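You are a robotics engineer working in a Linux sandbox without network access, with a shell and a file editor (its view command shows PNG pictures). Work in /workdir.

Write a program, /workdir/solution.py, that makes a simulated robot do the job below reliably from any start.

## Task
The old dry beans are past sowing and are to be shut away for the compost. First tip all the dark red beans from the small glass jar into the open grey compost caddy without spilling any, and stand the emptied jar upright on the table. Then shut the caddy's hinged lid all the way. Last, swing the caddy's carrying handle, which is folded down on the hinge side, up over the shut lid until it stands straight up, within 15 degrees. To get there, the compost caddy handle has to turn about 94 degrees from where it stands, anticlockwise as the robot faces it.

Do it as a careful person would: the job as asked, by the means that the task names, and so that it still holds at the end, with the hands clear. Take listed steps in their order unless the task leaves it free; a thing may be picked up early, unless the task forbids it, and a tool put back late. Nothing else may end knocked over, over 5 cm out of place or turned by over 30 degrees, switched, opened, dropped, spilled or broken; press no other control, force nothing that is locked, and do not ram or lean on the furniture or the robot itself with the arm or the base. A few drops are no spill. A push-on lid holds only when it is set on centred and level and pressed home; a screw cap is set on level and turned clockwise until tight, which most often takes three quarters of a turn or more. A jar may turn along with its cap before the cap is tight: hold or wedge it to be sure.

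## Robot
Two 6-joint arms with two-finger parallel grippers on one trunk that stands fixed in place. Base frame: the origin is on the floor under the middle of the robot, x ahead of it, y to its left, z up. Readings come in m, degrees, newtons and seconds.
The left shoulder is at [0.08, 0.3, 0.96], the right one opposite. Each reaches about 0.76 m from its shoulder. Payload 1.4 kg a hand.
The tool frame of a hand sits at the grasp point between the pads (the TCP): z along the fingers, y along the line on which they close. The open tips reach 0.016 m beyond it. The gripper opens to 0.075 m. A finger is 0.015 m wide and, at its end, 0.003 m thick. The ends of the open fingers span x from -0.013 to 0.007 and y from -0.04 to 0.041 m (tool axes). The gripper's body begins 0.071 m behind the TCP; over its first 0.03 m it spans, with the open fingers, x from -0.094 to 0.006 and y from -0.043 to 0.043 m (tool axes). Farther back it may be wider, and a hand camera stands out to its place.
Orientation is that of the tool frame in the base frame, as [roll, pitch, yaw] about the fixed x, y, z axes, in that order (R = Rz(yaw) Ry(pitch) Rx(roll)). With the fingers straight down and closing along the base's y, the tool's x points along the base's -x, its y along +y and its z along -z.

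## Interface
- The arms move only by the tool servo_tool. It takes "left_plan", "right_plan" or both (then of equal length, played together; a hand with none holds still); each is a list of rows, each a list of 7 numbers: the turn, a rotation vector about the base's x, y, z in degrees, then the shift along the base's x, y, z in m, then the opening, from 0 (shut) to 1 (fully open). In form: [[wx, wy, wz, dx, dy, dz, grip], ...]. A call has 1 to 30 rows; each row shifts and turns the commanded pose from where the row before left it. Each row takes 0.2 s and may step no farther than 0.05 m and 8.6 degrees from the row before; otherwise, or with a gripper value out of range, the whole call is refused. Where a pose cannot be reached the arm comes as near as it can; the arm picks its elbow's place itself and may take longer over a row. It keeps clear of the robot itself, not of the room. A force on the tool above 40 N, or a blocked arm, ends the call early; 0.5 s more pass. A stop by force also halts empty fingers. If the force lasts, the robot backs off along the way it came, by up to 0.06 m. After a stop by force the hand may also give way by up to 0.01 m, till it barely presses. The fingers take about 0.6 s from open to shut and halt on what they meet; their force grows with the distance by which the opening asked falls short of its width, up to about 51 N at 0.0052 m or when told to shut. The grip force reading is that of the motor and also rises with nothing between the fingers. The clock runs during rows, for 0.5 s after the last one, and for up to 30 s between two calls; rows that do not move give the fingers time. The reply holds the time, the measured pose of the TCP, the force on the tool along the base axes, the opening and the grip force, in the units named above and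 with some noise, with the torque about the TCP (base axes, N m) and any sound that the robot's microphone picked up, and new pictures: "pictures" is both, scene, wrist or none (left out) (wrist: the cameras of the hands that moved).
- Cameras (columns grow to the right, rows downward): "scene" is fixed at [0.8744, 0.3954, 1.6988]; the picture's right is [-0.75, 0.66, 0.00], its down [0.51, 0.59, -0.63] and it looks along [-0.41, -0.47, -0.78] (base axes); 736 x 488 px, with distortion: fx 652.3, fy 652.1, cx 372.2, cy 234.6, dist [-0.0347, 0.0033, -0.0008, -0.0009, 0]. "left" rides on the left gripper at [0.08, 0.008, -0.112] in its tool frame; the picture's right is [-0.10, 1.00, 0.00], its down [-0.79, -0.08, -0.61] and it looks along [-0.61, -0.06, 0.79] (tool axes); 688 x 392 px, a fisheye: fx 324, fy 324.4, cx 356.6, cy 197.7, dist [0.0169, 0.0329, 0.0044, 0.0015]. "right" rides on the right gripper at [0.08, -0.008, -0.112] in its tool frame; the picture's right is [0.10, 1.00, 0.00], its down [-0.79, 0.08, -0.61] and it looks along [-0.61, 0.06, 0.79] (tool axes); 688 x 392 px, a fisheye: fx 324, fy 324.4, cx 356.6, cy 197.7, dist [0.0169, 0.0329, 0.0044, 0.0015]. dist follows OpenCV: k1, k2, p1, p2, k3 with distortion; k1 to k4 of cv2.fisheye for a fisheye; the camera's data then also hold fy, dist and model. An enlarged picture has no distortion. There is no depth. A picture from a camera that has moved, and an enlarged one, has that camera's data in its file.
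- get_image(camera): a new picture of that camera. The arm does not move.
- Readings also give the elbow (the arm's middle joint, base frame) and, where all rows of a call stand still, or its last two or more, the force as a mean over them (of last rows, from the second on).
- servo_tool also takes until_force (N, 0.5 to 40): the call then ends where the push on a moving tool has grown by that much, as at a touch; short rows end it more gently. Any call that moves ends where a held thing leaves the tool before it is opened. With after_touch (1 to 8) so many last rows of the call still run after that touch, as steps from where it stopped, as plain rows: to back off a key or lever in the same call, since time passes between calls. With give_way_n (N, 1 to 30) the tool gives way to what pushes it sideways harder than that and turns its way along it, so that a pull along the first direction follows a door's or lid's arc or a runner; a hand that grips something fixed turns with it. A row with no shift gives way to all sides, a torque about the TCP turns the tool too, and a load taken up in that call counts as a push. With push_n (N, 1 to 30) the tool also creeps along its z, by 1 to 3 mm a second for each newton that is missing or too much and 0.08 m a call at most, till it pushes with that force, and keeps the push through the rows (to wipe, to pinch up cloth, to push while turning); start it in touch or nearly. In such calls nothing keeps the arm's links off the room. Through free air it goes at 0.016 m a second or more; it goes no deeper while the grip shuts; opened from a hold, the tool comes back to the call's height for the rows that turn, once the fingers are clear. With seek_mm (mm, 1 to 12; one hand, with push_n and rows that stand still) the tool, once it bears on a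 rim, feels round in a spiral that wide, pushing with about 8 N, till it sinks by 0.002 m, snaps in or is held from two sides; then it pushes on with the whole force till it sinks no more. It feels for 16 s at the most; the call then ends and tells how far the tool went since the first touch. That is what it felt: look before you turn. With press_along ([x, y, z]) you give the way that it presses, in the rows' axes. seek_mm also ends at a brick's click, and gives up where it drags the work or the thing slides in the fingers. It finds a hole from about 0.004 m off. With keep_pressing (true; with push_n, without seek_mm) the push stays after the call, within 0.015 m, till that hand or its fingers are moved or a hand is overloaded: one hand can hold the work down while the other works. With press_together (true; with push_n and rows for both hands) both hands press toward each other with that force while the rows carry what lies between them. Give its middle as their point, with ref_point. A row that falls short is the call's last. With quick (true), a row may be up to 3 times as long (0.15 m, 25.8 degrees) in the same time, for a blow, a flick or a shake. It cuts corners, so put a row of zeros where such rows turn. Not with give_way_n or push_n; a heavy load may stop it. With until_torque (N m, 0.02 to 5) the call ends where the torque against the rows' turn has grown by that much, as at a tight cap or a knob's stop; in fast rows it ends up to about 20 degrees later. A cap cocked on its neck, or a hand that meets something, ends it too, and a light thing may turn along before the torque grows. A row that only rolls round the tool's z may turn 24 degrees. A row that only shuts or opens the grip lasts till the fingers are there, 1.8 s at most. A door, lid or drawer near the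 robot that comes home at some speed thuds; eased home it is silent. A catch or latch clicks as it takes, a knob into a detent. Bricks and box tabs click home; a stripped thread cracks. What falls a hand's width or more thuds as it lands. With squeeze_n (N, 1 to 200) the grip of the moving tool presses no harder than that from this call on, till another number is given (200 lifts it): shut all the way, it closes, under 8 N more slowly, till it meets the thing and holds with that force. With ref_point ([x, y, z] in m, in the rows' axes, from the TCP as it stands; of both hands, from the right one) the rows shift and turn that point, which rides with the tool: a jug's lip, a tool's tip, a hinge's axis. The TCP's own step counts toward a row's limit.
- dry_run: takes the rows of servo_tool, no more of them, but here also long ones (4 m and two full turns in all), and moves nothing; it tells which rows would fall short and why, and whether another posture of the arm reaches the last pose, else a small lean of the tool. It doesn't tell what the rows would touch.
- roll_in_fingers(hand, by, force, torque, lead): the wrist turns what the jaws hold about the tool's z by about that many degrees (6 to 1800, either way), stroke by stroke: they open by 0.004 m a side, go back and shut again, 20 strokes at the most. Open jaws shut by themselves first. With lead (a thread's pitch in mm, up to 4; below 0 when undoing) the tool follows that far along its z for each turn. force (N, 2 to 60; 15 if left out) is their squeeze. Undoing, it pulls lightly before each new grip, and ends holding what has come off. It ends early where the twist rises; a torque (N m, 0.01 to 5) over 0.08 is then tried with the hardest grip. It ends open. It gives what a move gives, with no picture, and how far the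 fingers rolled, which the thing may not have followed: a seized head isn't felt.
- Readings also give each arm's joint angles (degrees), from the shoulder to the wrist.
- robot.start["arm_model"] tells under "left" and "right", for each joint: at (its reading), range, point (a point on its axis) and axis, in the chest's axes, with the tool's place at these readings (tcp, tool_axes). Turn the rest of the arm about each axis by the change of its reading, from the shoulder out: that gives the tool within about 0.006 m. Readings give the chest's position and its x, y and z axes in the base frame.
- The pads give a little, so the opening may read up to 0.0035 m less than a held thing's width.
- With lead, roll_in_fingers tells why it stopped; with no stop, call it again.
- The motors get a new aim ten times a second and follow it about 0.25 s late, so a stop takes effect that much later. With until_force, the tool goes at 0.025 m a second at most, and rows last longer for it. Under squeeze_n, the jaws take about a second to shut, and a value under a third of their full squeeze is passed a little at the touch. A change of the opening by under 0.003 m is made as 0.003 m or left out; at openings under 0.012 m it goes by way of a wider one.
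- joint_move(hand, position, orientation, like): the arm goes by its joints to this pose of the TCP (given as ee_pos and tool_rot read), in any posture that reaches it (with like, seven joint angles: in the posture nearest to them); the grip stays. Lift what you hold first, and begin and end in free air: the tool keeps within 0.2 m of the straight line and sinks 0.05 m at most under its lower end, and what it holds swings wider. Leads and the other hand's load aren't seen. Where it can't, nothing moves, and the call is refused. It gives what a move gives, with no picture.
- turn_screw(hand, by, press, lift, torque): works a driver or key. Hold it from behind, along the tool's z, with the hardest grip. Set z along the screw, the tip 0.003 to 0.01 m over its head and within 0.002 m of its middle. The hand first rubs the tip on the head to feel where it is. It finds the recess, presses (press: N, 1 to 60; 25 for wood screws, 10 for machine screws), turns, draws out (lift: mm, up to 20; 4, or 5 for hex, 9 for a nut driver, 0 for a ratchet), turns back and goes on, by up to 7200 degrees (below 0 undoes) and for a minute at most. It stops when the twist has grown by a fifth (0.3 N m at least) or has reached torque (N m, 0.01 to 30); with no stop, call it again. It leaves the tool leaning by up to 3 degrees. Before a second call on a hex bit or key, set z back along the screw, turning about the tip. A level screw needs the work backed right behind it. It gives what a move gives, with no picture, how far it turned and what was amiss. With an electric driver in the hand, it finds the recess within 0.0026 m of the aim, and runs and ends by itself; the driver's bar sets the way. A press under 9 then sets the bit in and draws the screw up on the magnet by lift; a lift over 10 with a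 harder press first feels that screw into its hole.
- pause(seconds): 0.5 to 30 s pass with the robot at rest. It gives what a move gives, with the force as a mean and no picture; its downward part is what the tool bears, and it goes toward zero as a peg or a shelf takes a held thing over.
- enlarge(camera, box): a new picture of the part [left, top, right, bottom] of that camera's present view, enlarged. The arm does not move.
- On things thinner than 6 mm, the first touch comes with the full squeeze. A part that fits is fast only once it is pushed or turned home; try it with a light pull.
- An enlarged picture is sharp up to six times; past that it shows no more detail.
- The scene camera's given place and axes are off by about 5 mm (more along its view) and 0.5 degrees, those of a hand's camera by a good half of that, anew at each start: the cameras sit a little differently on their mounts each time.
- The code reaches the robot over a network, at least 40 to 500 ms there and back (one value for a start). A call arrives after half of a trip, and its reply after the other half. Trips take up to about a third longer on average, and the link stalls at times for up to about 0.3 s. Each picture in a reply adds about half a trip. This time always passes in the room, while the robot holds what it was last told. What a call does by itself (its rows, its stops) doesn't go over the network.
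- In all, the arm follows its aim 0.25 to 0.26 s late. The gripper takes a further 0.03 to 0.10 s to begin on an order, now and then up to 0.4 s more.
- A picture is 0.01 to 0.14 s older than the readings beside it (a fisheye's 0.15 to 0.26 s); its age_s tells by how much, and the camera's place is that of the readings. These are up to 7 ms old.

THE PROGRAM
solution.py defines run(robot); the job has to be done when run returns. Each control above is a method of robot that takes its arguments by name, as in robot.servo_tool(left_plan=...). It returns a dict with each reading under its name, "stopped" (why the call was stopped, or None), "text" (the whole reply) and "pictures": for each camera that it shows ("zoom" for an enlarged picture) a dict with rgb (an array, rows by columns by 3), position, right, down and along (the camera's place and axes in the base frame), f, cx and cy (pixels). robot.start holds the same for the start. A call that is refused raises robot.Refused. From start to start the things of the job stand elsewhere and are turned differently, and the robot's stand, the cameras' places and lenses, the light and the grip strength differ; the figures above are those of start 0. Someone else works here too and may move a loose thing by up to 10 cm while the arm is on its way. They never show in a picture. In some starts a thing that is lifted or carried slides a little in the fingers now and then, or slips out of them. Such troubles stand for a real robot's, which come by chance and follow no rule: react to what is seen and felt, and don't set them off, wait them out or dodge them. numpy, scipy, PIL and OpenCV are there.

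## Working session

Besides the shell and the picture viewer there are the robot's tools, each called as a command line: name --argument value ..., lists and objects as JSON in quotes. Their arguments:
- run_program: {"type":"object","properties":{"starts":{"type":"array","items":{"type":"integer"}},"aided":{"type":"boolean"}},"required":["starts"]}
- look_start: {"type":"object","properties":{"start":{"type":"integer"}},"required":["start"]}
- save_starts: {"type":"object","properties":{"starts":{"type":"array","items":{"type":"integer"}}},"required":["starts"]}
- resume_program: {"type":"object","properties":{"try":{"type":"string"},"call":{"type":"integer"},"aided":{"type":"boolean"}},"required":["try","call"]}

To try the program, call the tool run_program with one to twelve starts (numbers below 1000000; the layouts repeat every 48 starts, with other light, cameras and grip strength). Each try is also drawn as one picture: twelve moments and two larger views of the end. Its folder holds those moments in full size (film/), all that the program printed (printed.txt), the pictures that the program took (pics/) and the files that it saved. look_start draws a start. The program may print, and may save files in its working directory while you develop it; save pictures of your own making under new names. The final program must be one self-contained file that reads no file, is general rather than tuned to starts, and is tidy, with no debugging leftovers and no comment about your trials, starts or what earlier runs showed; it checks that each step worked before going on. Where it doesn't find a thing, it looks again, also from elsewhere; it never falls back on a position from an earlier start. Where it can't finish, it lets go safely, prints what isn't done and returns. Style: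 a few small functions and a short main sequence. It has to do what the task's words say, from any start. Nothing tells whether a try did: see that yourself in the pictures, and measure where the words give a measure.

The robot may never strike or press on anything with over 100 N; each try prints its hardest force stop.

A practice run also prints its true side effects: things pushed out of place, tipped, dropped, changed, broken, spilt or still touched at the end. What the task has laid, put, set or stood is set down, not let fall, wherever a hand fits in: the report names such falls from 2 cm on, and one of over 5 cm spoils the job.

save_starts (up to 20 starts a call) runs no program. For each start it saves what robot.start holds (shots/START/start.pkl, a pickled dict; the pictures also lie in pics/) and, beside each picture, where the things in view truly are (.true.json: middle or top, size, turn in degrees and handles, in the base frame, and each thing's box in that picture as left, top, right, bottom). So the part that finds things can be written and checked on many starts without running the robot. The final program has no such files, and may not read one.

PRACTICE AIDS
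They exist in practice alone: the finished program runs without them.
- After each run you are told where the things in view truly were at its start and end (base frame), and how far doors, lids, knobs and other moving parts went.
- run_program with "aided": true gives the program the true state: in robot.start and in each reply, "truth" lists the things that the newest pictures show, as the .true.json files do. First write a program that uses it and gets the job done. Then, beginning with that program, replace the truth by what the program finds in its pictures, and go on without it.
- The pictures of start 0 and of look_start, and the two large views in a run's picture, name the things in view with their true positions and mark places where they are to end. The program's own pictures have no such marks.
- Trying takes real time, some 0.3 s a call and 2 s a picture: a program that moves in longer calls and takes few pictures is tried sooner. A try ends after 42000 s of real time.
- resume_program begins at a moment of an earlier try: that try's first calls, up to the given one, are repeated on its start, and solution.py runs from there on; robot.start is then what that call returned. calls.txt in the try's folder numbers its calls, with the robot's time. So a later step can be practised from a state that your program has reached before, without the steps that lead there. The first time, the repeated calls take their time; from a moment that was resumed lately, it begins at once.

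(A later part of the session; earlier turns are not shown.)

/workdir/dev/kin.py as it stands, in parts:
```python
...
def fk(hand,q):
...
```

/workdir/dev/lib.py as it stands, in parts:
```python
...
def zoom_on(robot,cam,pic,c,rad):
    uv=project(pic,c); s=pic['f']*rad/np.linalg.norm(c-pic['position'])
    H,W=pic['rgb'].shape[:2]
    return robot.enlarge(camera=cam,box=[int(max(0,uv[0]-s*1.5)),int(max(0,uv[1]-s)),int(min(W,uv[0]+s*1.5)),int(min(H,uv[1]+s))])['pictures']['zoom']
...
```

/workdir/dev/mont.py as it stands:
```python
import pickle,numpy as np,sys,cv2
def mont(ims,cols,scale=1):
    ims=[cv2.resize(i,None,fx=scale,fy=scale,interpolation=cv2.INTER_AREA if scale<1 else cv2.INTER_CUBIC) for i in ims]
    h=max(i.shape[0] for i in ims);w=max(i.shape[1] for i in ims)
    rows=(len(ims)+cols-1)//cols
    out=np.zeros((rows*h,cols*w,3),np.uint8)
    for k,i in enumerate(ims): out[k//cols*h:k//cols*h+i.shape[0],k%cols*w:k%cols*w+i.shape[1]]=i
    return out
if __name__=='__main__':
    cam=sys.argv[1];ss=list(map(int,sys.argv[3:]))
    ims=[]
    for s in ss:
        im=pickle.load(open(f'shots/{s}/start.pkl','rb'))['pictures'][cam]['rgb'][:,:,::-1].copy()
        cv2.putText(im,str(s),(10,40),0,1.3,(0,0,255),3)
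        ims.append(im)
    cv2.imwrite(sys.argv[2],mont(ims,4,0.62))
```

View /workdir/dev/v.png

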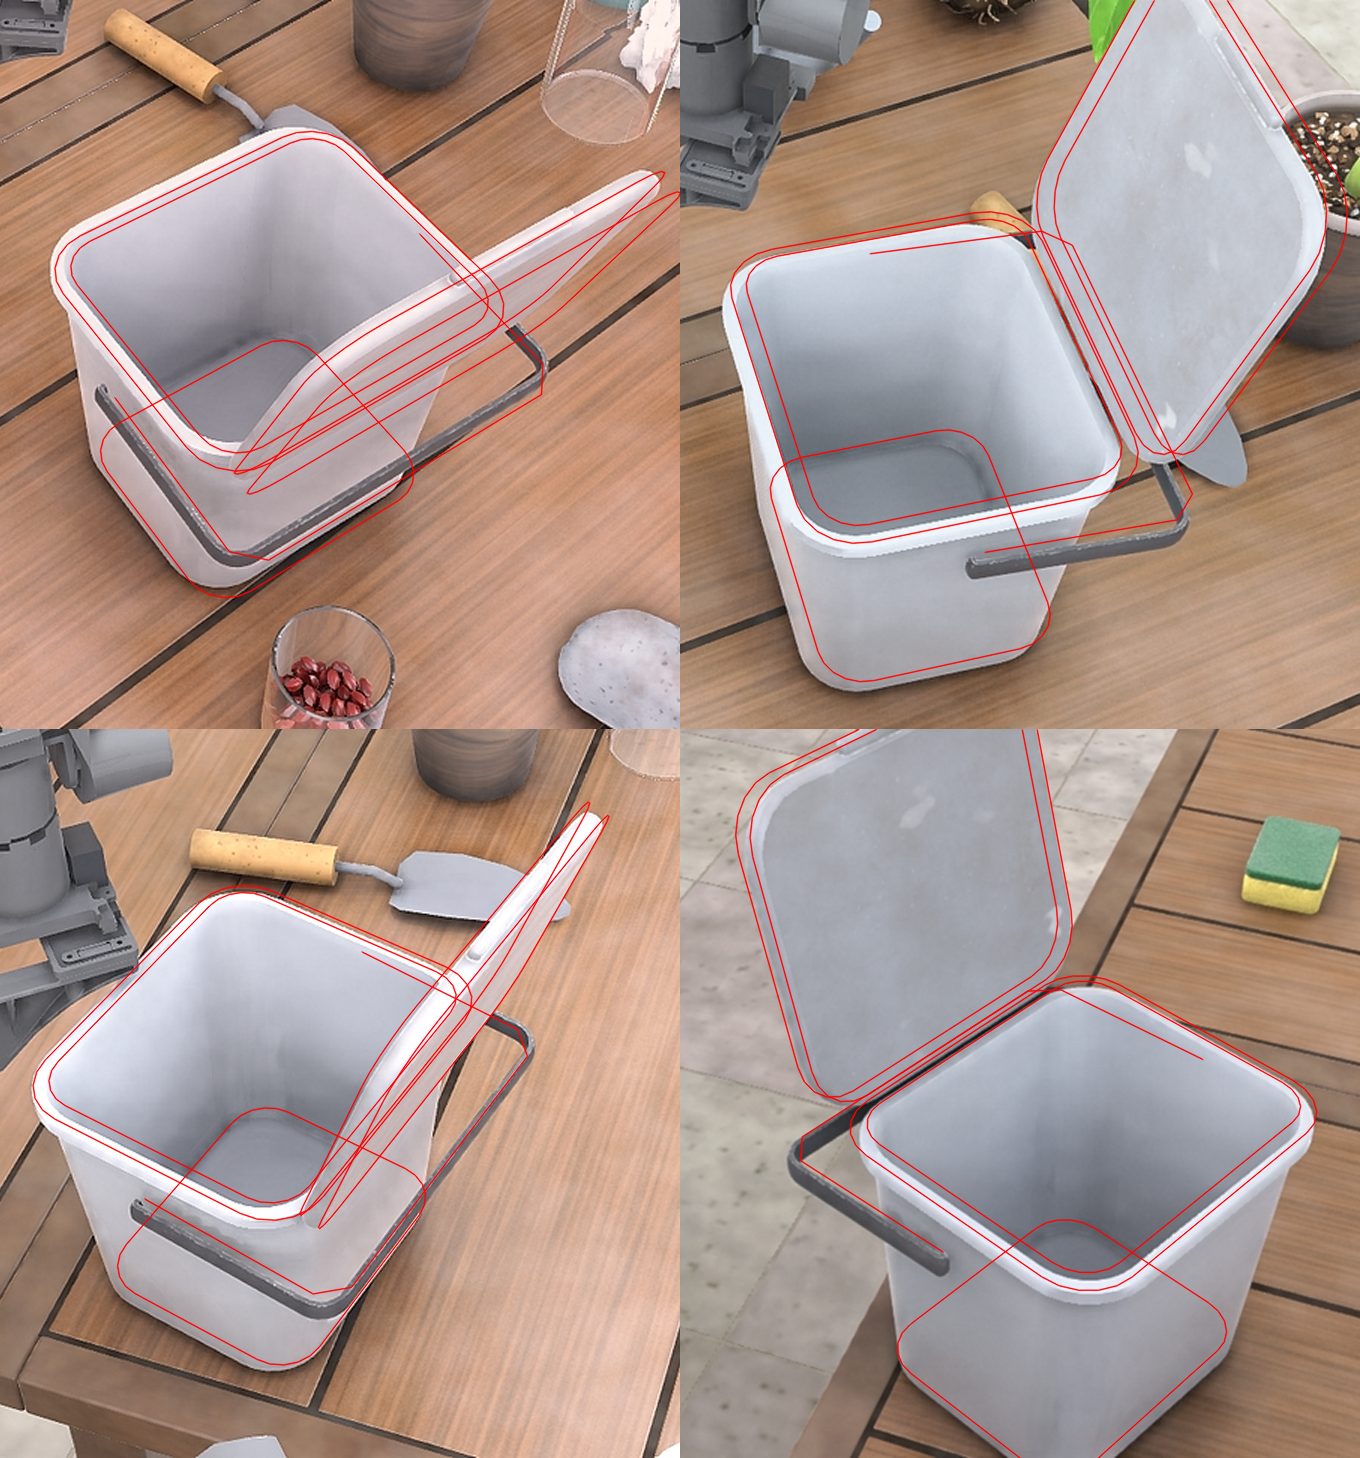

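```bash
cd /workdir/dev; cat > core.py <<'E'
import numpy as np
from scipy.spatial.transform import Rotation

X, Y, UP = np.eye(3)
rad, deg = np.radians, np.degrees
RNG = np.random.default_rng(0)
TABLE = 0.74
JAR_R, JAR_H = 0.033, 0.085
RIM, LID_OPEN, HANDLE_DOWN = 0.188, rad(108), rad(-94)
HINGE, PIVOT, HANDLE_R, HANDLE_W = np.array([0.095, 0, 0.189]), np.array([0, 0, 0.16]), 0.127, 0.112
BASE = {"left": np.array([0.06, 0.3, 0.96]), "right": np.array([0.06, -0.3, 0.96])}
OFFSET, UPPER, FORE, LINK, CRANK = 0.02, 0.264, 0.2522, 0.074, rad(13.76)
TCP = np.array([0.044, 0, 0.1663])
LOW, HIGH = rad([-140, -88, 8, -88, -88, -118]), rad([140, 118, 175, 88, 88, 118])
OPEN = 0.075

def dot(a, b):
    return (a * b).sum(-1)
def unit(v):
    return v / np.linalg.norm(v, axis=-1, keepdims=True)
def frame(position=(0, 0, 0), axes=np.eye(3)):
    position, axes = np.asarray(position, float), np.asarray(axes, float)
    pose = np.zeros(np.broadcast_shapes(position.shape[:-1], axes.shape[:-2]) + (4, 4))
    pose[..., :3, :3], pose[..., :3, 3], pose[..., 3, 3] = axes, position, 1
    return pose
def shift(x=0, y=0, z=0):
    return frame(np.stack(np.broadcast_arrays(x, y, z), -1))
def turn(axis, angle):
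    angle = np.asarray(angle, float)[..., None, None]
    k = np.cross(np.eye(3), axis)
    return frame(axes=np.eye(3) + np.sin(angle) * k + (1 - np.cos(angle)) * (k @ k))
def inverse(pose):
    axes = np.swapaxes(pose[..., :3, :3], -1, -2)
    return frame(-(axes @ pose[..., :3, 3:])[..., 0], axes)
def place(pose, points):
    return points @ np.swapaxes(pose[..., :3, :3], -1, -2) + pose[..., None, :3, 3]

LEVEL = frame(axes=np.array([-UP, Y, X]).T)

def chain(hand, q):
    shoulder = frame(BASE[hand]) @ turn(UP, q[..., 0]) @ shift(OFFSET) @ turn(Y, q[..., 1])
    elbow = shoulder @ shift(z=UPPER) @ turn(Y, q[..., 2] - CRANK)
    wrist = elbow @ shift(z=FORE) @ turn(Y, q[..., 3] + CRANK) @ shift(z=LINK)
    return shoulder, elbow, wrist, wrist @ turn(X, -q[..., 4]) @ turn(UP, q[..., 5]) @ frame(TCP)
def tool_at(hand, q):
    return chain(hand, q)[-1]
def joints_for(hand, pose):
    x, z = pose[..., :3, 0], pose[..., :3, 2]
    w = pose[..., :3, 3] - pose[..., :3, :3] @ TCP - BASE[hand]
    out = unit(w * [1, 1, 0])
    side = np.cross(UP, out)
    pitch = np.arctan2(-z[..., 2], dot(z, out)) + np.pi / 2
    under = np.cos(pitch)[..., None] * out - np.sin(pitch)[..., None] * UP
    r, h = dot(w, out) - OFFSET - LINK * np.sin(pitch), w[..., 2] - LINK * np.cos(pitch)
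    bend = np.arccos(np.clip((r * r + h * h - UPPER**2 - FORE**2) / (2 * UPPER * FORE), -1, 1))
    lean = np.arctan2(r, h) - np.arctan2(FORE * np.sin(bend), UPPER + FORE * np.cos(bend))
    q = [np.arctan2(w[..., 1], w[..., 0]), lean, bend + CRANK, pitch - lean - bend - CRANK,
         np.arcsin(np.clip(dot(z, side), -1, 1)), np.arctan2(dot(x, np.cross(z, under)), dot(x, under))]
    return np.stack(q, -1), UPPER + FORE - np.hypot(r, h)

# spheres x,y,z,r
FINGER = np.array([[0, 1, 10, 5], [-8, 2, 4, 5], [1, 3, -4, 6], [-14, 4, -8, 7], [-2, 6, -18, 8], [-22, 7, -22, 9],
                   [-6, 10, -36, 12], [-34, 11, -38, 13], [-10, 15, -58, 18], [-44, 15, -58, 18], [-78, 16, -64, 18]]) / 1e3
PALM = np.array([[x, y, -83, 17] for x in (-8, -44, -80) for y in (-32, 0, 32)]
                + [[-44, 0, z, 33] for z in (-112, -145, -178)] + [[-82, 0, -110, 20]]
                + [[x, 0, -128, 14] for x in (5, 30, 55)] + [[90, 0, -126, 26]]) / 1e3
WRIST = np.array([[-64, 0, 0, 42], [-10, 0, -72, 48], [-50, 0, -60, 36]]) / 1e3
FOREARM = np.array([[0, 0, 0, 48], [-25, 0, 50, 42], [-22, 0, 100, 38], [-15, 0, 150, 38], [-8, 0, 200, 38]]) / 1e3
UPPERARM = np.array([[0, 0, z, 42] for z in (90, 150, 210)]) / 1e3
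TIPS = 16
def balls(hand, q, width, held=None):
    fingers = np.stack([(FINGER + [0, width / 2, 0, 0]) * [1, s, 1, 1] for s in (1, -1)], 1).reshape(-1, 4)
    groups = [np.vstack([fingers, PALM] + ([] if held is None else [held])), WRIST, FOREARM, UPPERARM]
    centres = [place(f, g[:, :3]) for f, g in zip(chain(hand, q)[::-1], groups)]
    return np.concatenate(centres, -2).astype(np.float32), np.vstack(groups)[:, 3].astype(np.float32)

def slab(pose, half, corner=0.0):
    return inverse(pose).astype(np.float32), np.float32(half), np.float32(corner)
def distance(points, solid):
    to_local, half, corner = solid
    d = np.abs(place(to_local, points)) - half
    a, b, up = d[..., 0] + corner, d[..., 1] + corner, d[..., 2]
    flat = np.hypot(np.maximum(a, 0), np.maximum(b, 0)) + np.minimum(np.maximum(a, b), 0) - corner
    return np.hypot(np.maximum(flat, 0), np.maximum(up, 0)) + np.minimum(np.maximum(flat, up), 0)
def caddy_frame(x, y, yaw):
    return shift(x, y, TABLE) @ turn(UP, yaw)
def lid_frame(caddy, angle):
    return caddy @ frame(HINGE) @ turn(Y, angle)
def handle_frame(caddy, angle):
    return caddy @ frame(PIVOT) @ turn(Y, -angle)
def body_solid(caddy):
    return [slab(caddy @ shift(z=RIM / 2), (0.095, 0.108, RIM / 2), 0.032)]
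def lid_solid(caddy, angle):
    return [slab(lid_frame(caddy, angle) @ shift(-0.098, 0, 0.006), (0.098, 0.108, 0.007), 0.032)]
def handle_solid(caddy, angle):
    f = handle_frame(caddy, angle)
    return [slab(f @ shift(z=HANDLE_R), (0.006, HANDLE_W, 0.003))] + [slab(f @ shift(0, s * HANDLE_W, HANDLE_R / 2), (0.006, 0.003, HANDLE_R / 2)) for s in (1, -1)]
def jar_solid(jar):
    return [slab(shift(*jar[:2], TABLE + JAR_H / 2), (JAR_R, JAR_R, JAR_H / 2), JAR_R)]
ROOM = [slab(shift(z=TABLE - 0.5), (3, 3, 0.5)), slab(shift(0.02, 0, 0.86), (0.11, 0.42, 0.04)), slab(shift(0, 0, 1.4), (0.04, 0.04, 0.5), 0.04)]

def gap(hand, q, solids, width, held=None, spared=()):
    centres, radii = balls(hand, q, width, held)
    gaps = [(distance(centres, s) - radii).min(-1) for s in solids]
    gaps += [(distance(centres[..., TIPS:, :], s) - radii[TIPS:]).min(-1) for s in spared]
    return np.min(gaps, 0)

def search(cost, low, high, count=3000, rounds=8, keep=24):
    low, high = np.array(low, float), np.array(high, float)
    pool = RNG.uniform(low, high, (count, len(low)))
    costs = cost(pool)
    for spread in np.geomspace(0.12, 0.01, rounds):
        best = np.argsort(costs)[:keep]
        fresh = np.repeat(pool[best], 16, 0)
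        fresh = np.clip(fresh + RNG.normal(size=fresh.shape) * spread * (high - low), low, high)
        pool, costs = np.vstack([pool[best], fresh]), np.r_[costs[best], cost(fresh)]
    return pool[costs.argmin()], costs.min()
def lack(value, wanted):
    return np.maximum(1 - value / wanted, 0) ** 2
def limit_room(q):
    return np.minimum(q - LOW, HIGH - q).min(-1)
def strain(hand, poses, solids, width, held=None, spared=(), clear=0.03):
    """poses (M,T,4,4)"""
    q, slack = joints_for(hand, poses)
    room = limit_room(q).min(-1); slack = slack.min(-1)
    cost = lack(room, rad(8)) + lack(slack, 0.008) + 5*(np.abs(np.diff(q, axis=-2)).max((-1,-2)) > rad(45))
    ok = (room > 0) & (slack > 0)
    cost = np.where(ok, cost, 50 + np.sqrt(cost))
    if ok.any():
        cost[ok] += 2 * lack(gap(hand, q[ok], solids, width, held, spared).min(-1), clear)
    return cost
E
cat > t3.py <<'E'
import kin, pickle, time
from core import *
np.set_printoptions(precision=3,suppress=True,linewidth=170)
q=RNG.uniform(LOW+.2,HIGH,(5,6))*[.3,.5,1,1,1,1]
p,R,_=kin.fk('left',q); T=tool_at('left',q); print(np.abs(T[:,:3,3]-p).max(),np.abs(T[:,:3,:3]-R).max(),np.abs(joints_for('left',T)[0]-q).max(1))
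L=pickle.load(open('layouts.pkl','rb'))
def grip_frame(pitch,height,depth): return shift(depth,0,height)@turn(Y,pitch)@LEVEL
def grasp_path(jar,v):
    yaw,pitch,height,depth=v.T[...,None]
    g=shift(*jar,TABLE)@turn(UP,yaw)@grip_frame(pitch,height,depth)
    return shift(z=np.array([0.02,0.005,0,0.03]))@g@shift(z=np.array([-0.08,-0.04,0,0]))
def jar_balls(grip): return np.c_[place(inverse(grip),np.array([[0,0,z] for z in (0.02,0.065)])),[0.04,0.04]]
def pour_path(c,grip,v,tilt):
    a0,a1,s0,s1,h0,h1,dx,dy=v.T[...,None]
    s=(tilt-rad(60))/rad(75)
    jar=c@shift(dx,dy,RIM+h0+(h1-h0)*s)@turn(UP,a0+a1*s)@shift(-0.02)@turn(Y,tilt)@shift(-JAR_R,0,-JAR_H)@turn(UP,s0+s1*s)
    return jar@grip
if __name__=='__main__':
  for s,l in L.items():
    t=time.time(); c=caddy_frame(*l['caddy']); W=ROOM+body_solid(c)+lid_solid(c,LID_OPEN)+handle_solid(c,HANDLE_DOWN)
    v,cost=search(lambda v:strain('right',grasp_path(l['jar'],v),W,OPEN,clear=0.02)+(v[:,1]-rad(25))**2+(30*(v[:,2]-.055))**2*.3+(50*(v[:,3]-.008))**2*.3,[-2.5,rad(10),.04,-.006],[2,rad(50),.072,.015])
    P=grasp_path(l['jar'],v[None])[0]; q,sl=joints_for('right',P)
    grip=grip_frame(*v[1:]); held=jar_balls(grip); tilt=rad(np.linspace(30,135,8))
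    def pc(u):
        return strain('right',pour_path(c,grip,u,tilt),W,0.066,held)+(np.maximum(abs(u[:,2]),abs(u[:,2]+u[:,3]))/rad(60))**4*.3+(u[:,4]**2+u[:,5]**2)*20+(u[:,6]**2+u[:,7]**2)*300+.1*(u[:,1]**2+u[:,3]**2)
    u,cost2=search(pc,[-np.pi,-1,-1.3,-.5,.02,.02,-.04,-.04],[np.pi,1,1.3,.5,.14,.14,.04,.04],count=6000,rounds=12)
    q2,sl2=joints_for('right',pour_path(c,grip,u[None],tilt)[0])
    print(s,'grasp %.2f'%cost,deg(v[:2]).round(),v[2:],'gap %.3f sl %.3f'%(gap('right',q,W,OPEN).min(),sl.min()),'| pour %.2f'%cost2,deg(u[:4]).round(),u[4:],'gap %.3f lim %.0f'%(gap('right',q2,W,.066,held).min(),deg(limit_room(q2).min())),'%.1fs'%(time.time()-t))
E
python3 t3.py
```

```text
1.1102230246251565e-16 3.885780586188048e-16 [3.142 0.    0.    0.    0.   ]
0 grasp 0.02 [ 7. 30.] [0.06  0.007] gap 0.020 sl 0.008 | pour 1.86 [ -1. -50.  74.   7.] [0.105 0.116 0.007 0.017] gap 0.021 lim 7 0.6s
1 grasp 0.01 [29. 31.] [0.058 0.008] gap 0.020 sl 0.017 | pour 10.83 [-133.   56.  -73.  -11.] [ 0.02   0.052  0.029 -0.027] gap -0.034 lim 7 0.6s
2 grasp 1.24 [19. 21.] [ 0.072 -0.006] gap 0.008 sl 0.004 | pour 2.09 [-30. -57.  74.  11.] [ 0.116  0.116  0.009 -0.023] gap 0.030 lim 7 0.5s
3 grasp 0.01 [41. 31.] [0.058 0.008] gap 0.020 sl 0.049 | pour 4.81 [ 31. -56.  74.   7.] [ 0.086  0.111  0.03  -0.037] gap -0.004 lim 8 0.6s
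4 grasp 4.57 [13. 16.] [ 0.072 -0.006] gap -0.006 sl 0.000 | pour 1.08 [-128.    3.  -46.   20.] [ 0.139  0.055  0.019 -0.011] gap 0.018 lim 10 0.4s
5 grasp 0.01 [63. 31.] [0.058 0.008] gap 0.020 sl 0.020 | pour 1.66 [ 52.  52. -74.  -5.] [ 0.112  0.118 -0.013  0.008] gap 0.030 lim 6 0.7s
6 grasp 1.47 [12. 21.] [ 0.072 -0.006] gap 0.007 sl 0.003 | pour 1.31 [-180.  -24.   52.  -23.] [ 0.093  0.063 -0.03   0.024] gap 0.016 lim 8 0.5s
7 grasp 0.02 [74. 29.] [0.062 0.008] gap 0.020 sl 0.010 | pour 1.71 [-37. -40.  74.   7.] [0.109 0.11  0.015 0.   ] gap 0.028 lim 6 0.6s
8 grasp 0.01 [59. 31.] [0.058 0.008] gap 0.020 sl 0.091 | pour 1.79 [  0. -37.  74.   6.] [ 0.115  0.134  0.003 -0.019] gap 0.028 lim 6 0.6s
9 grasp 0.19 [13. 25.] [ 0.072 -0.003] gap 0.018 sl 0.008 | pour 1.98 [ 29.  33. -74.  -8.] [0.116 0.121 0.018 0.01 ] gap 0.034 lim 5 0.5s
10 grasp 2.59 [ 9. 19.] [ 0.072 -0.006] gap 0.003 sl 0.001 | pour 0.86 [146.  16. -56.  20.] [ 0.101  0.078 -0.025 -0.018] gap 0.029 lim 8 0.4s
11 grasp 2.51 [24. 20.] [ 0.072 -0.006] gap 0.003 sl 0.000 | pour 5.63 [  8. -56.  74.  14.] [ 0.072  0.078  0.02  -0.027] gap -0.010 lim 7 0.5s
12 grasp 0.11 [88. 25.] [0.071 0.004] gap 0.018 sl 0.010 | pour 0.89 [163.   7. -48.  14.] [ 0.138  0.093 -0.022  0.01 ] gap 0.027 lim 13 0.6s
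13 grasp 0.01 [18. 31.] [0.058 0.008] gap 0.020 sl 0.326 | pour 4.64 [ 29. -57.  74.   5.] [ 0.095  0.132  0.032 -0.03 ] gap -0.000 lim 6 0.6s
14 grasp 0.71 [71. 23.] [ 0.071 -0.006] gap 0.010 sl 0.006 | pour 3.08 [-165.   49.  -74.  -11.] [ 0.109  0.133 -0.039 -0.015] gap 0.019 lim 3 0.6s
15 grasp 0.01 [24. 31.] [0.057 0.008] gap 0.020 sl 0.139 | pour 1.94 [-109.  -57.   74.    7.] [ 0.106  0.106 -0.031 -0.004] gap 0.026 lim 7 0.6s
16 grasp 0.01 [14. 31.] [0.057 0.008] gap 0.020 sl 0.054 | pour 0.80 [-160.  -11.   44.  -12.] [ 0.106  0.087 -0.028  0.007] gap 0.025 lim 8 0.5s
17 grasp 0.01 [49. 31.] [0.058 0.008] gap 0.020 sl 0.065 | pour 0.65 [-140.  -30.   42.  -22.] [ 0.099  0.08  -0.016  0.016] gap 0.026 lim 7 0.6s
18 grasp 0.22 [43. 25.] [ 0.072 -0.002] gap 0.016 sl 0.008 | pour 0.51 [-106.   -3.   47.  -29.] [ 0.103  0.083 -0.007  0.003] gap 0.031 lim 8 0.4s
19 grasp 0.01 [35. 31.] [0.058 0.008] gap 0.020 sl 0.138 | pour 4.29 [-33.  57. -74.  -4.] [0.09  0.107 0.022 0.04 ] gap -0.000 lim 5 0.6s
20 grasp 7.32 [16. 12.] [ 0.072 -0.006] gap -0.015 sl 0.000 | pour 0.80 [ 38.  -5. -50.  16.] [ 0.096  0.067 -0.02   0.025] gap 0.025 lim 8 0.3s
21 grasp 0.08 [33. 26.] [0.071 0.006] gap 0.019 sl 0.008 | pour 0.68 [146.  11. -48.  26.] [ 0.117  0.08  -0.016 -0.003] gap 0.025 lim 13 0.4s
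22 grasp 4.80 [-0. 16.] [ 0.072 -0.006] gap -0.007 sl 0.000 | pour 0.88 [162.   3. -50.  26.] [ 0.121  0.054 -0.027 -0.017] gap 0.025 lim 14 0.4s
23 grasp 0.01 [10. 31.] [0.057 0.008] gap 0.020 sl 0.044 | pour 0.92 [180. -10.  42. -27.] [ 0.127  0.081 -0.029  0.016] gap 0.026 lim 8 0.6s
24 grasp 3.86 [22. 17.] [ 0.072 -0.006] gap -0.003 sl 0.000 | pour 0.37 [ 79.   7. -40.  21.] [ 0.097  0.063 -0.009 -0.003] gap 0.030 lim 10 0.4s
25 grasp 0.01 [13. 31.] [0.058 0.008] gap 0.020 sl 0.099 | pour 0.86 [-117.   -0.   36.  -21.] [ 0.099  0.077 -0.033  0.021] gap 0.026 lim 11 0.6s
26 grasp 0.01 [-14.  31.] [0.058 0.008] gap 0.020 sl 0.142 | pour 2.62 [-13.  57. -73. -13.] [0.102 0.1   0.02  0.039] gap 0.020 lim 8 0.7s
27 grasp 0.01 [ 7. 31.] [0.058 0.008] gap 0.020 sl 0.035 | pour 4.71 [-11.  57. -74.  -8.] [0.084 0.084 0.036 0.04 ] gap 0.004 lim 5 0.5s
28 grasp 0.76 [74. 23.] [0.072 0.005] gap 0.008 sl 0.008 | pour 0.40 [128.  20. -37.  24.] [ 0.099  0.074 -0.004 -0.   ] gap 0.028 lim 14 0.6s
29 grasp 2.83 [20. 19.] [ 0.072 -0.006] gap 0.002 sl 0.000 | pour 0.97 [ 95. -10. -52.  16.] [ 0.102  0.079 -0.036 -0.015] gap 0.029 lim 9 0.3s
30 grasp 0.01 [30. 31.] [0.058 0.008] gap 0.020 sl 0.060 | pour 11.30 [-77.  48. -72. -13.] [0.086 0.126 0.033 0.018] gap -0.034 lim 5 0.6s
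31 grasp 0.01 [37. 31.] [0.057 0.008] gap 0.020 sl 0.021 | pour 0.67 [149.  12. -37.  19.] [ 0.1    0.08  -0.025 -0.016] gap 0.027 lim 10 0.5s
32 grasp 0.01 [63. 31.] [0.057 0.008] gap 0.020 sl 0.031 | pour 6.62 [  3.  54. -74. -17.] [0.068 0.07  0.023 0.04 ] gap -0.013 lim 8 0.6s
33 grasp 0.09 [11. 26.] [0.071 0.003] gap 0.019 sl 0.008 | pour 1.64 [180.  17. -62.  27.] [ 0.125  0.089 -0.023 -0.035] gap 0.020 lim 10 0.5s
34 grasp 4.22 [11. 17.] [ 0.072 -0.006] gap -0.004 sl 0.000 | pour 0.58 [135.  39. -45.   6.] [ 0.108  0.079 -0.015 -0.007] gap 0.030 lim 10 0.5s
35 grasp 0.01 [-20.  31.] [0.058 0.008] gap 0.020 sl 0.072 | pour 2.33 [163. -57.  74.   7.] [ 0.121  0.136 -0.036 -0.001] gap 0.024 lim 6 0.7s
36 grasp 0.01 [-47.  31.] [0.058 0.008] gap 0.020 sl 0.068 | pour 1.69 [ 68.  57. -74.  -6.] [ 0.107  0.106 -0.02   0.   ] gap 0.027 lim 7 0.7s
37 grasp 0.02 [ 2. 30.] [0.062 0.006] gap 0.020 sl 0.008 | pour 1.52 [169. -17.  61. -26.] [ 0.14   0.08  -0.009  0.004] gap 0.013 lim 9 0.4s
38 grasp 0.01 [65. 31.] [0.057 0.008] gap 0.020 sl 0.039 | pour 1.72 [ 85.  34. -74.  -5.] [ 0.116  0.133  0.003 -0.007] gap 0.030 lim 5 0.6s
39 grasp 0.02 [ 8. 29.] [0.063 0.006] gap 0.020 sl 0.008 | pour 4.66 [ 79.  57. -74. -10.] [ 0.079  0.081 -0.04   0.028] gap -0.002 lim 5 0.5s
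40 grasp 0.01 [-54.  31.] [0.058 0.008] gap 0.020 sl 0.287 | pour 0.58 [-137.  -50.   38.  -23.] [ 0.101  0.077 -0.017 -0.003] gap 0.027 lim 9 0.8s
41 grasp 0.01 [-39.  31.] [0.057 0.008] gap 0.020 sl 0.212 | pour 0.68 [ 66.   0. -38.  29.] [ 0.099  0.075 -0.024  0.019] gap 0.028 lim 8 0.6s
42 grasp 0.03 [85. 29.] [0.064 0.006] gap 0.021 sl 0.008 | pour 1.65 [-134.   15.  -36.   17.] [ 0.138  0.07   0.012 -0.036] gap 0.012 lim 12 0.6s
43 grasp 0.01 [-3. 31.] [0.058 0.008] gap 0.020 sl 0.019 | pour 2.58 [ -9.  57. -74.  -8.] [0.097 0.097 0.03  0.035] gap 0.017 lim 7 0.7s
44 grasp 0.01 [49. 31.] [0.058 0.008] gap 0.020 sl 0.087 | pour 2.04 [  1.  55. -74.  -6.] [0.098 0.096 0.011 0.023] gap 0.017 lim 7 0.6s
45 grasp 0.01 [34. 31.] [0.058 0.008] gap 0.020 sl 0.143 | pour 1.78 [-17.  57. -74.  -6.] [0.1   0.1   0.003 0.016] gap 0.020 lim 7 0.6s
46 grasp 0.16 [41. 25.] [ 0.072 -0.   ] gap 0.018 sl 0.008 | pour 3.11 [176.  -5.  44.  -1.] [ 0.128  0.108 -0.002  0.04 ] gap 0.000 lim 12 0.6s
47 grasp 0.01 [-40.  31.] [0.057 0.008] gap 0.020 sl 0.205 | pour 2.48 [ 23. -55.  74.   4.] [ 0.109  0.13   0.017 -0.037] gap 0.020 lim 5 0.7s
```

```bash
cd /workdir/dev; sed -i 's/\[\[90, 0, -126, 26\]\]/[[88, 0, -123, 19]]/' core.py; cat > motion.py <<'E'
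from core import *
np.set_printoptions(precision=4,suppress=True,linewidth=170)
def between(a,b,t):
    w=Rotation.from_matrix(b[:3,:3]@a[:3,:3].T).as_rotvec()
    return frame(a[:3,3]+t*(b-a)[:3,3],Rotation.from_rotvec(w*t).as_matrix()@a[:3,:3])
def step(a,b):
    return np.r_[deg(Rotation.from_matrix(b[:3,:3]@a[:3,:3].T).as_rotvec()),(b-a)[:3,3]]
class Arm:
    def __init__(s,robot,hand):
        s.robot,s.hand,s.reply,s.grip=robot,hand,robot.start,1.0
        s.aim=s.pose
    def read(s,name): return s.reply[f'{s.hand}_{name}']
    @property
    def pose(s): return frame(s.read('ee_pos'),Rotation.from_euler('xyz',s.read('tool_rot'),degrees=True).as_matrix())
    @property
    def q(s): return joints_for(s.hand,s.aim)[0]
    def follow(s,poses,metres=0.035,degrees=7,grip=None,rest=0,**kw):
        if grip is not None: s.grip=grip
        poses=[s.aim]+list(poses)
        L=np.cumsum([0]+[max(np.linalg.norm(d[:3])/degrees,np.linalg.norm(d[3:])/metres,1e-6) for d in map(step,poses,poses[1:])])
        T=np.interp(np.linspace(0,L[-1],int(np.ceil(L[-1]))+1),L,np.arange(len(L)))
        way=[between(poses[int(t)],poses[min(int(t)+1,len(poses)-1)],t%1) for t in T]
        way+=[way[-1]]*rest
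        for i in range(0,len(way)-1,30):
            part=way[i:i+31]
            rows=[[*map(float,d),s.grip] for d in map(step,part,part[1:])]
            s.reply=s.robot.servo_tool(**{s.hand+'_plan':rows},**kw); s.aim=part[-1]
            extra=[l for l in s.reply['text'].split('\n') if not l.startswith(('time_s','left_','right_','chest'))]
            if extra: print('   !',extra)
            if s.reply['stopped']:
                print('stopped',s.reply['stopped']); s.aim=s.pose; return False
        return True
    def travel(s,goal,solids,width=OPEN,held=None,up=None,**kw):
        q0,q1=s.q,joints_for(s.hand,goal)[0] if goal.ndim==2 else goal
        t=np.linspace(0,1,21)[:,None]
        def path(v): return q0+(q1-q0)*t+4*t*(1-t)*(v[...,None,:6]*(1-t)+v[...,None,6:]*t)
        def cost(v):
            q=path(v); c=lack(gap(s.hand,q,solids,width,held),0.05).mean(-1)*10+lack(limit_room(q),rad(3)).mean(-1)*3+(v**2).sum(-1)*.3
            if up is not None: c+=(np.maximum(np.cos(rad(25))-tool_at(s.hand,q)[...,2,:3]@up,0)*10).max(-1)
            return c
        v,c=search(cost,[-1]*12,[1]*12,count=400,rounds=10,keep=8)
        if cost(np.zeros((1,12)))[0]<c: v=v*0
        q=path(v); print('  travel',s.hand,'cost %.2f gap %.3f'%(c,gap(s.hand,q,solids,width,held).min()))
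        return s.follow(tool_at(s.hand,q),**kw)
    def err(s): return step(s.aim,s.pose)
def thing(r,name):
    for t in r['truth']:
        if t['name']==name: return t
def true_caddy(r):
    c=thing(r,'compost caddy'); l=thing(r,'compost caddy lid'); d=np.array(l['pivot'][:2])-c['centre'][:2]
    return caddy_frame(*c['centre'][:2],np.arctan2(d[1],d[0]))
PARK={'left':rad([0,-35,75,70,0,0]),'right':rad([0,-35,75,70,0,0])}
E
cat > ../solution.py <<'E'
import sys; sys.path.insert(0,'/workdir/dev')
import pickle
from lib import zoom_on
from motion import *
from t3 import grip_frame,grasp_path,jar_balls,pour_path
def run(robot):
    sc=robot.start['pictures']['scene']; out=[]
    c=true_caddy(robot.start); jar=np.array(thing(robot.start,'jar of bean seeds')['centre'][:2])
    W=ROOM+body_solid(c)+lid_solid(c,LID_OPEN)+handle_solid(c,HANDLE_DOWN)
    A=Arm(robot,'right')
    v,cost=search(lambda v:strain('right',grasp_path(jar,v),W,OPEN,clear=0.02)+(v[:,1]-rad(25))**2+(30*(v[:,2]-.055))**2*.3+(50*(v[:,3]-.008))**2*.3+.1*(v[:,0]-np.arctan2(jar[1]+.3,jar[0]-.06))**2,[-2.5,rad(10),.04,-.006],[2,rad(50),.072,.015])
    print(deg(v[:2]),v[2:]); P=grasp_path(jar,v[None])[0]
    A.travel(P[0],W+jar_solid(jar),pictures='both',rest=2); print('err',A.err()); out.append(A.reply)
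    A.follow([P[1]],metres=.015,pictures='wrist',rest=2); print('err',A.err()); out.append(A.reply)
    A.follow([P[2]],metres=.015,pictures='both',rest=2); print('err',A.err(),thing(A.reply,'jar of bean seeds')); out.append(A.reply)
    zoom_on(robot,'scene',sc,np.array([*jar,.8]),.09)
    A.follow([A.aim],grip=0,squeeze_n=30,rest=3,pictures='both'); print('w',A.read('gripper_width'),A.read('grip_force'),thing(A.reply,'jar of bean seeds')); out.append(A.reply)
    A.follow([P[3]],metres=.015,pictures='both',rest=2); print('err',A.err(),thing(A.reply,'jar of bean seeds')); out.append(A.reply)
    grip=grip_frame(*v[1:]); held=jar_balls(grip); tilt=rad(np.linspace(30,140,12))
    def pc(u):
        return strain('right',pour_path(c,grip,u,tilt),W,0.066,held)+(np.maximum(abs(u[:,2]),abs(u[:,2]+u[:,3]))/rad(60))**4*.3+(u[:,4]**2+u[:,5]**2)*20+(u[:,6]**2+u[:,7]**2)*600+.1*(u[:,1]**2+u[:,3]**2)
    u,cost2=search(pc,[-np.pi,-1,-1.3,-.5,.02,.02,-.04,-.04],[np.pi,1,1.3,.5,.14,.14,.04,.04],count=6000,rounds=12)
    print(cost2,deg(u[:4]),u[4:]); Q=pour_path(c,grip,u[None],tilt)[0]
    A.travel(Q[0],W,.066,held,up=grip[2,:3])
    for t,p in zip(tilt,Q):
        A.follow([p],degrees=4,rest=2,pictures='both' if t>rad(55) else 'none'); j=thing(A.reply,'jar of bean seeds')
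        print(round(deg(t)),'err',A.err(),'jar',j['centre'],j['tilt'],'plan',(p@inverse(grip)@shift(z=.043))[:3,3],A.read('gripper_width')); out.append(A.reply)
    print([t for t in A.reply['truth'] if 'bean' in t['name']])
    A.follow(Q[::-1]); A.travel(P[3],W,.066,held,up=grip[2,:3]); A.follow([P[2]],metres=.01,rest=2); print(A.err(),thing(A.reply,'jar of bean seeds'))
    A.follow([A.aim],grip=1,rest=2); A.follow([P[1],P[0]],metres=.02,pictures='both')
    pickle.dump(out,open('out.pkl','wb'))
E
```

```text
(no output)
```

run_program --starts '[41]' --aided true

```text
start 41: the program crashed; ended at 0 s after 0 calls; force stops 0; side effects: none; picture: runs/009_start41/film.png
truly, at the start (base frame, m): jar of bean seeds middle [0.492, -0.242, 0.783], turned -147.0 degrees; compost caddy middle [0.504, 0.074, 0.834], turned -12.0 degrees; patio table top [0.68, -0.085, 0.74], turned -90.0 degrees; compost caddy lid middle [0.531, 0.201, 1.019], turned to 108.0 degrees (shut 0.0, open 108.0); compost caddy handle middle [0.524, 0.165, 0.893], turned to -94.0 degrees (shut -94.0, open 94.0); sponge middle [0.48, 0.515, 0.756]; soil scoop middle [0.68, -0.42, 0.761], turned -80.0 degrees; green mixing tub middle [0.51, -0.65, 0.776], turned -90.0 degrees
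truly, at the end (base frame, m): jar of bean seeds middle [0.492, -0.242, 0.783], turned -147.0 degrees; compost caddy middle [0.504, 0.074, 0.834], turned -12.0 degrees; patio table top [0.68, -0.085, 0.74], turned -90.0 degrees; compost caddy lid middle [0.531, 0.201, 1.019], turned to 108.0 degrees (shut 0.0, open 108.0); compost caddy handle middle [0.524, 0.165, 0.893], turned to -94.0 degrees (shut -94.0, open 94.0); sponge middle [0.48, 0.515, 0.756]; soil scoop middle [0.68, -0.42, 0.761], turned -80.0 degrees; green mixing tub middle [0.51, -0.65, 0.776], turned -90.0 degrees
truly, parts that move: compost caddy lid turns from 0 (shut) to 108 (open) degrees: 108 at the start, 108 to 108 on the way, 108 at the end; compost caddy handle turns from -94 (shut) to 94 (open) degrees: -94 at the start, -94 to -94 on the way, -94 at the end
1.1102230246251565e-16 3.885780586188048e-16 [3.142 0.    0.    0.    0.   ]
Traceback (most recent call last):
  File "solution.py", line 5, in <module>
    from t3 import grip_frame,grasp_path,jar_balls,pour_path
  File "/workdir/dev/t3.py", line 6, in <module>
    L=pickle.load(open('layouts.pkl','rb'))
                  ~~~~^^^^^^^^^^^^^^^^^^^^
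FileNotFoundError: [Errno 2] No such file or directory: 'layouts.pkl'
```

```bash
cd /workdir/dev; sed -i "s#open('layouts.pkl'#open('/workdir/dev/layouts.pkl'#; /^q=RNG/d; /^p,R,_=kin/d" t3.py
```

```text
(no output)
```

run_program --starts '[41]' --aided true

```text
start 41: the program ran to its end; ended at 56 s after 24 calls; force stops 0; side effects: none; picture: runs/010_start41/film.png
truly, at the start (base frame, m): jar of bean seeds middle [0.492, -0.242, 0.783], turned -147.0 degrees; compost caddy middle [0.504, 0.074, 0.834], turned -12.0 degrees; patio table top [0.68, -0.085, 0.74], turned -90.0 degrees; compost caddy lid middle [0.531, 0.201, 1.019], turned to 108.0 degrees (shut 0.0, open 108.0); compost caddy handle middle [0.524, 0.165, 0.893], turned to -94.0 degrees (shut -94.0, open 94.0); sponge middle [0.48, 0.515, 0.756]; soil scoop middle [0.68, -0.42, 0.761], turned -80.0 degrees; green mixing tub middle [0.51, -0.65, 0.776], turned -90.0 degrees
truly, at the end (base frame, m): jar of bean seeds middle [0.495, -0.244, 0.783], turned -147.0 degrees; compost caddy middle [0.504, 0.074, 0.834], turned -12.0 degrees; patio table top [0.68, -0.085, 0.74], turned -90.0 degrees; compost caddy lid middle [0.531, 0.201, 1.019], turned to 108.0 degrees (shut 0.0, open 108.0); compost caddy handle middle [0.524, 0.165, 0.893], turned to -94.0 degrees (shut -94.0, open 94.0); sponge middle [0.48, 0.515, 0.756]; soil scoop middle [0.68, -0.42, 0.761], turned -80.0 degrees; green mixing tub middle [0.51, -0.65, 0.776], turned -90.0 degrees
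truly, parts that move: compost caddy lid turns from 0 (shut) to 108 (open) degrees: 108 at the start, 108 to 108 on the way, 108 at the end; compost caddy handle turns from -94 (shut) to 94 (open) degrees: -94 at the start, -94 to -94 on the way, -94 at the end; leaf stalk turns from 0 (shut) to 60 (open) degrees: -0 at the start, -0 to -0 on the way, -0 at the end; leaf stalk turns from 0 (shut) to 60 (open) degrees: -0 at the start, -0 to -0 on the way, -0 at the end; leaf stalk turns from 0 (shut) to 60 (open) degrees: 0 at the start, 0 to 0 on the way, 0 at the end
488 -0.004 -0.004 -0.033] jar [0.581, 0.062, 0.996] 43 plan [0.584 0.07  1.039] 0.0655
   ! ["right joints allow a turn about the tool's z of: [200.0, -30.0]"]
60 err [-2.488  5.265 -0.62  -0.004 -0.004 -0.035] jar [0.582, 0.068, 1.002] 52 plan [0.584 0.076 1.05 ] 0.0655
   ! ["right joints allow a turn about the tool's z of: [210.0, -20.0]"]
70 err [-3.004  5.395 -1.083 -0.002 -0.005 -0.037] jar [0.582, 0.073, 1.01] 62 plan [0.583 0.081 1.06 ] 0.0655
   ! ["right joints allow a turn about the tool's z of: [210.0, -20.0]"]
80 err [-2.914  5.551 -0.893 -0.001 -0.004 -0.041] jar [0.581, 0.081, 1.014] 71 plan [0.579 0.087 1.069] 0.0655
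   ! ["right joints allow a turn about the tool's z of: [220.0, -10.0]"]
90 err [-3.144  5.718 -0.783 -0.001 -0.002 -0.04 ] jar [0.574, 0.09, 1.024] 81 plan [0.574 0.091 1.078] 0.0655
   ! ["right joints allow a turn about the tool's z of: [220.0, -10.0]"]
100 err [-2.732  5.22  -0.552 -0.    -0.    -0.03 ] jar [0.568, 0.096, 1.042] 92 plan [0.567 0.095 1.086] 0.0655
   ! ["right joints allow a turn about the tool's z of: [230.0, 0.0]"]
110 err [-1.988  4.665 -0.453  0.001  0.001 -0.02 ] jar [0.562, 0.1, 1.059] 102 plan [0.559 0.097 1.093] 0.0655
   ! ["right joints allow a turn about the tool's z of: [230.0, 0.0]"]
120 err [-1.977  4.44  -0.387  0.003  0.003 -0.02 ] jar [0.556, 0.102, 1.065] 113 plan [0.55  0.098 1.098] 0.0655
   ! ["right joints allow a turn about the tool's z of: [220.0, 0.0]"]
130 err [-1.644  2.875 -0.12   0.     0.003 -0.012] jar [0.544, 0.102, 1.077] 124 plan [0.541 0.098 1.102] 0.0655
   ! ["right joints allow a turn about the tool's z of: [220.0, -10.0]"]
140 err [-1.152  2.394  0.049  0.     0.004 -0.008] jar [0.536, 0.102, 1.083] 135 plan [0.532 0.096 1.104] 0.0655
[{'name': 'jar of bean seeds', 'centre': [0.536, 0.102, 1.083], 'size': [0.068, 0.066, 0.085], 'yaw': -82.0, 'tilt': 135, 'foot_top_z': [1.02, 1.147]}]
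   ! ["right joints allow a turn about the tool's z of: [10.0, -60.0]"]
  travel right cost 0.88 gap 0.010
   ! ["right joints allow a turn about the tool's z of: [120.0, -120.0]"]
   ! ["right joints allow a turn about the tool's z of: [120.0, -120.0]"]
[ 0.084 -0.623  0.166  0.002  0.002  0.007] {'name': 'jar of bean seeds', 'centre': [0.495, -0.244, 0.783], 'size': [0.068, 0.066, 0.085], 'yaw': -147.0, 'tilt': 0, 'foot_top_z': [0.74, 0.825]}
   ! ["right joints allow a turn about the tool's z of: [120.0, -120.0]"]
   ! ["right joints allow a turn about the tool's z of: [120.0, -120.0]"]
```

```bash
cd /workdir/runs/010_start41; grep -v "allow a turn" printed.txt | cut -c1-250 | head -14; cat calls.txt | tr '\n' ';'; cd /workdir/dev; python3 - <<'E'
import pickle,cv2
from mont import mont
o=pickle.load(open('../runs/010_start41/out.pkl','rb'))
ims=[r['pictures']['right']['rgb'][:,:,::-1] for r in o if 'right' in r['pictures']]
print(len(ims))
cv2.imwrite('v.png',mont([ims[i] for i in (0,1,2,4,7,8,9,10,11,12,13)]+[cv2.resize(cv2.imread('../runs/010_start41/pics/005_zoom.png'),(594,392))],3,0.8))
E
```

```text
[ 7.634 28.828] [0.057 0.008]
  travel right cost 0.08 gap 0.036
err [ 0.074  0.183 -0.159  0.002  0.001  0.001]
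err [ 0.071  0.586 -0.272 -0.004 -0.001  0.   ]
err [ 0.084  0.487 -0.172 -0.003 -0.     0.001] {'name': 'jar of bean seeds', 'centre': [0.492, -0.242, 0.783], 'size': [0.068, 0.066, 0.085], 'yaw': -147.0, 'tilt': 0, 'foot_top_z': [0.74, 0.825]}
w 0.0655 28.2 {'name': 'jar of bean seeds', 'centre': [0.492, -0.244, 0.783], 'size': [0.068, 0.066, 0.085], 'yaw': -148.0, 'tilt': 0, 'foot_top_z': [0.74, 0.825]}
err [-0.252  3.468  0.111 -0.011 -0.001 -0.019] {'name': 'jar of bean seeds', 'centre': [0.482, -0.245, 0.792], 'size': [0.068, 0.066, 0.085], 'yaw': -148.0, 'tilt': 3, 'foot_top_z': [0.747, 0.837]}
1.9626018933663194 [ 94.138  33.168 -74.485  -7.381] [ 0.114  0.122  0.013 -0.006]
  travel right cost 0.84 gap 0.010
30 err [-1.625  2.575 -1.184 -0.007 -0.004 -0.013] jar [0.571, 0.054, 0.998] 25 plan [0.577 0.06  1.019] 0.0655
40 err [-2.705  4.971 -0.521 -0.004 -0.004 -0.033] jar [0.578, 0.056, 0.986] 33 plan [0.581 0.065 1.029] 0.0655
50 err [-2.427  5.065 -0.488 -0.004 -0.004 -0.033] jar [0.581, 0.062, 0.996] 43 plan [0.584 0.07  1.039] 0.0655
60 err [-2.488  5.265 -0.62  -0.004 -0.004 -0.035] jar [0.582, 0.068, 1.002] 52 plan [0.584 0.076 1.05 ] 0.0655
70 err [-3.004  5.395 -1.083 -0.002 -0.005 -0.037] jar [0.582, 0.073, 1.01] 62 plan [0.583 0.081 1.06 ] 0.0655
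1 4.5 s servo_tool;2 6.7 s servo_tool;3 8.5 s servo_tool;4 9.0 s enlarge;5 11.3 s servo_tool;6 13.3 s servo_tool;7 18.5 s servo_tool;8 19.8 s servo_tool;9 21.5 s servo_tool;10 23.3 s servo_tool;11 25.0 s servo_tool;12 27.0 s servo_tool;13 29.0 s servo_tool;14 31.0 s servo_tool;15 32.9 s servo_tool;16 34.9 s servo_tool;17 36.9 s servo_tool;18 38.9 s servo_tool;19 40.9 s servo_tool;20 45.7 s servo_tool;21 50.5 s servo_tool;22 52.5 s servo_tool;23 54.0 s servo_tool;24 55.8 s servo_tool;14[ WARN:0@0.021] global loadsave.cpp:275 findDecoder imread_('../runs/010_start41/pics/005_zoom.png'): can't open/read file: check file path/integrity
Traceback (most recent call last):
  File "<stdin>", line 6, in <module>
cv2.error: OpenCV(4.12.0) /io/opencv/modules/imgproc/src/resize.cpp:4208: error: (-215:Assertion failed) !ssize.empty() in function 'resize'
```

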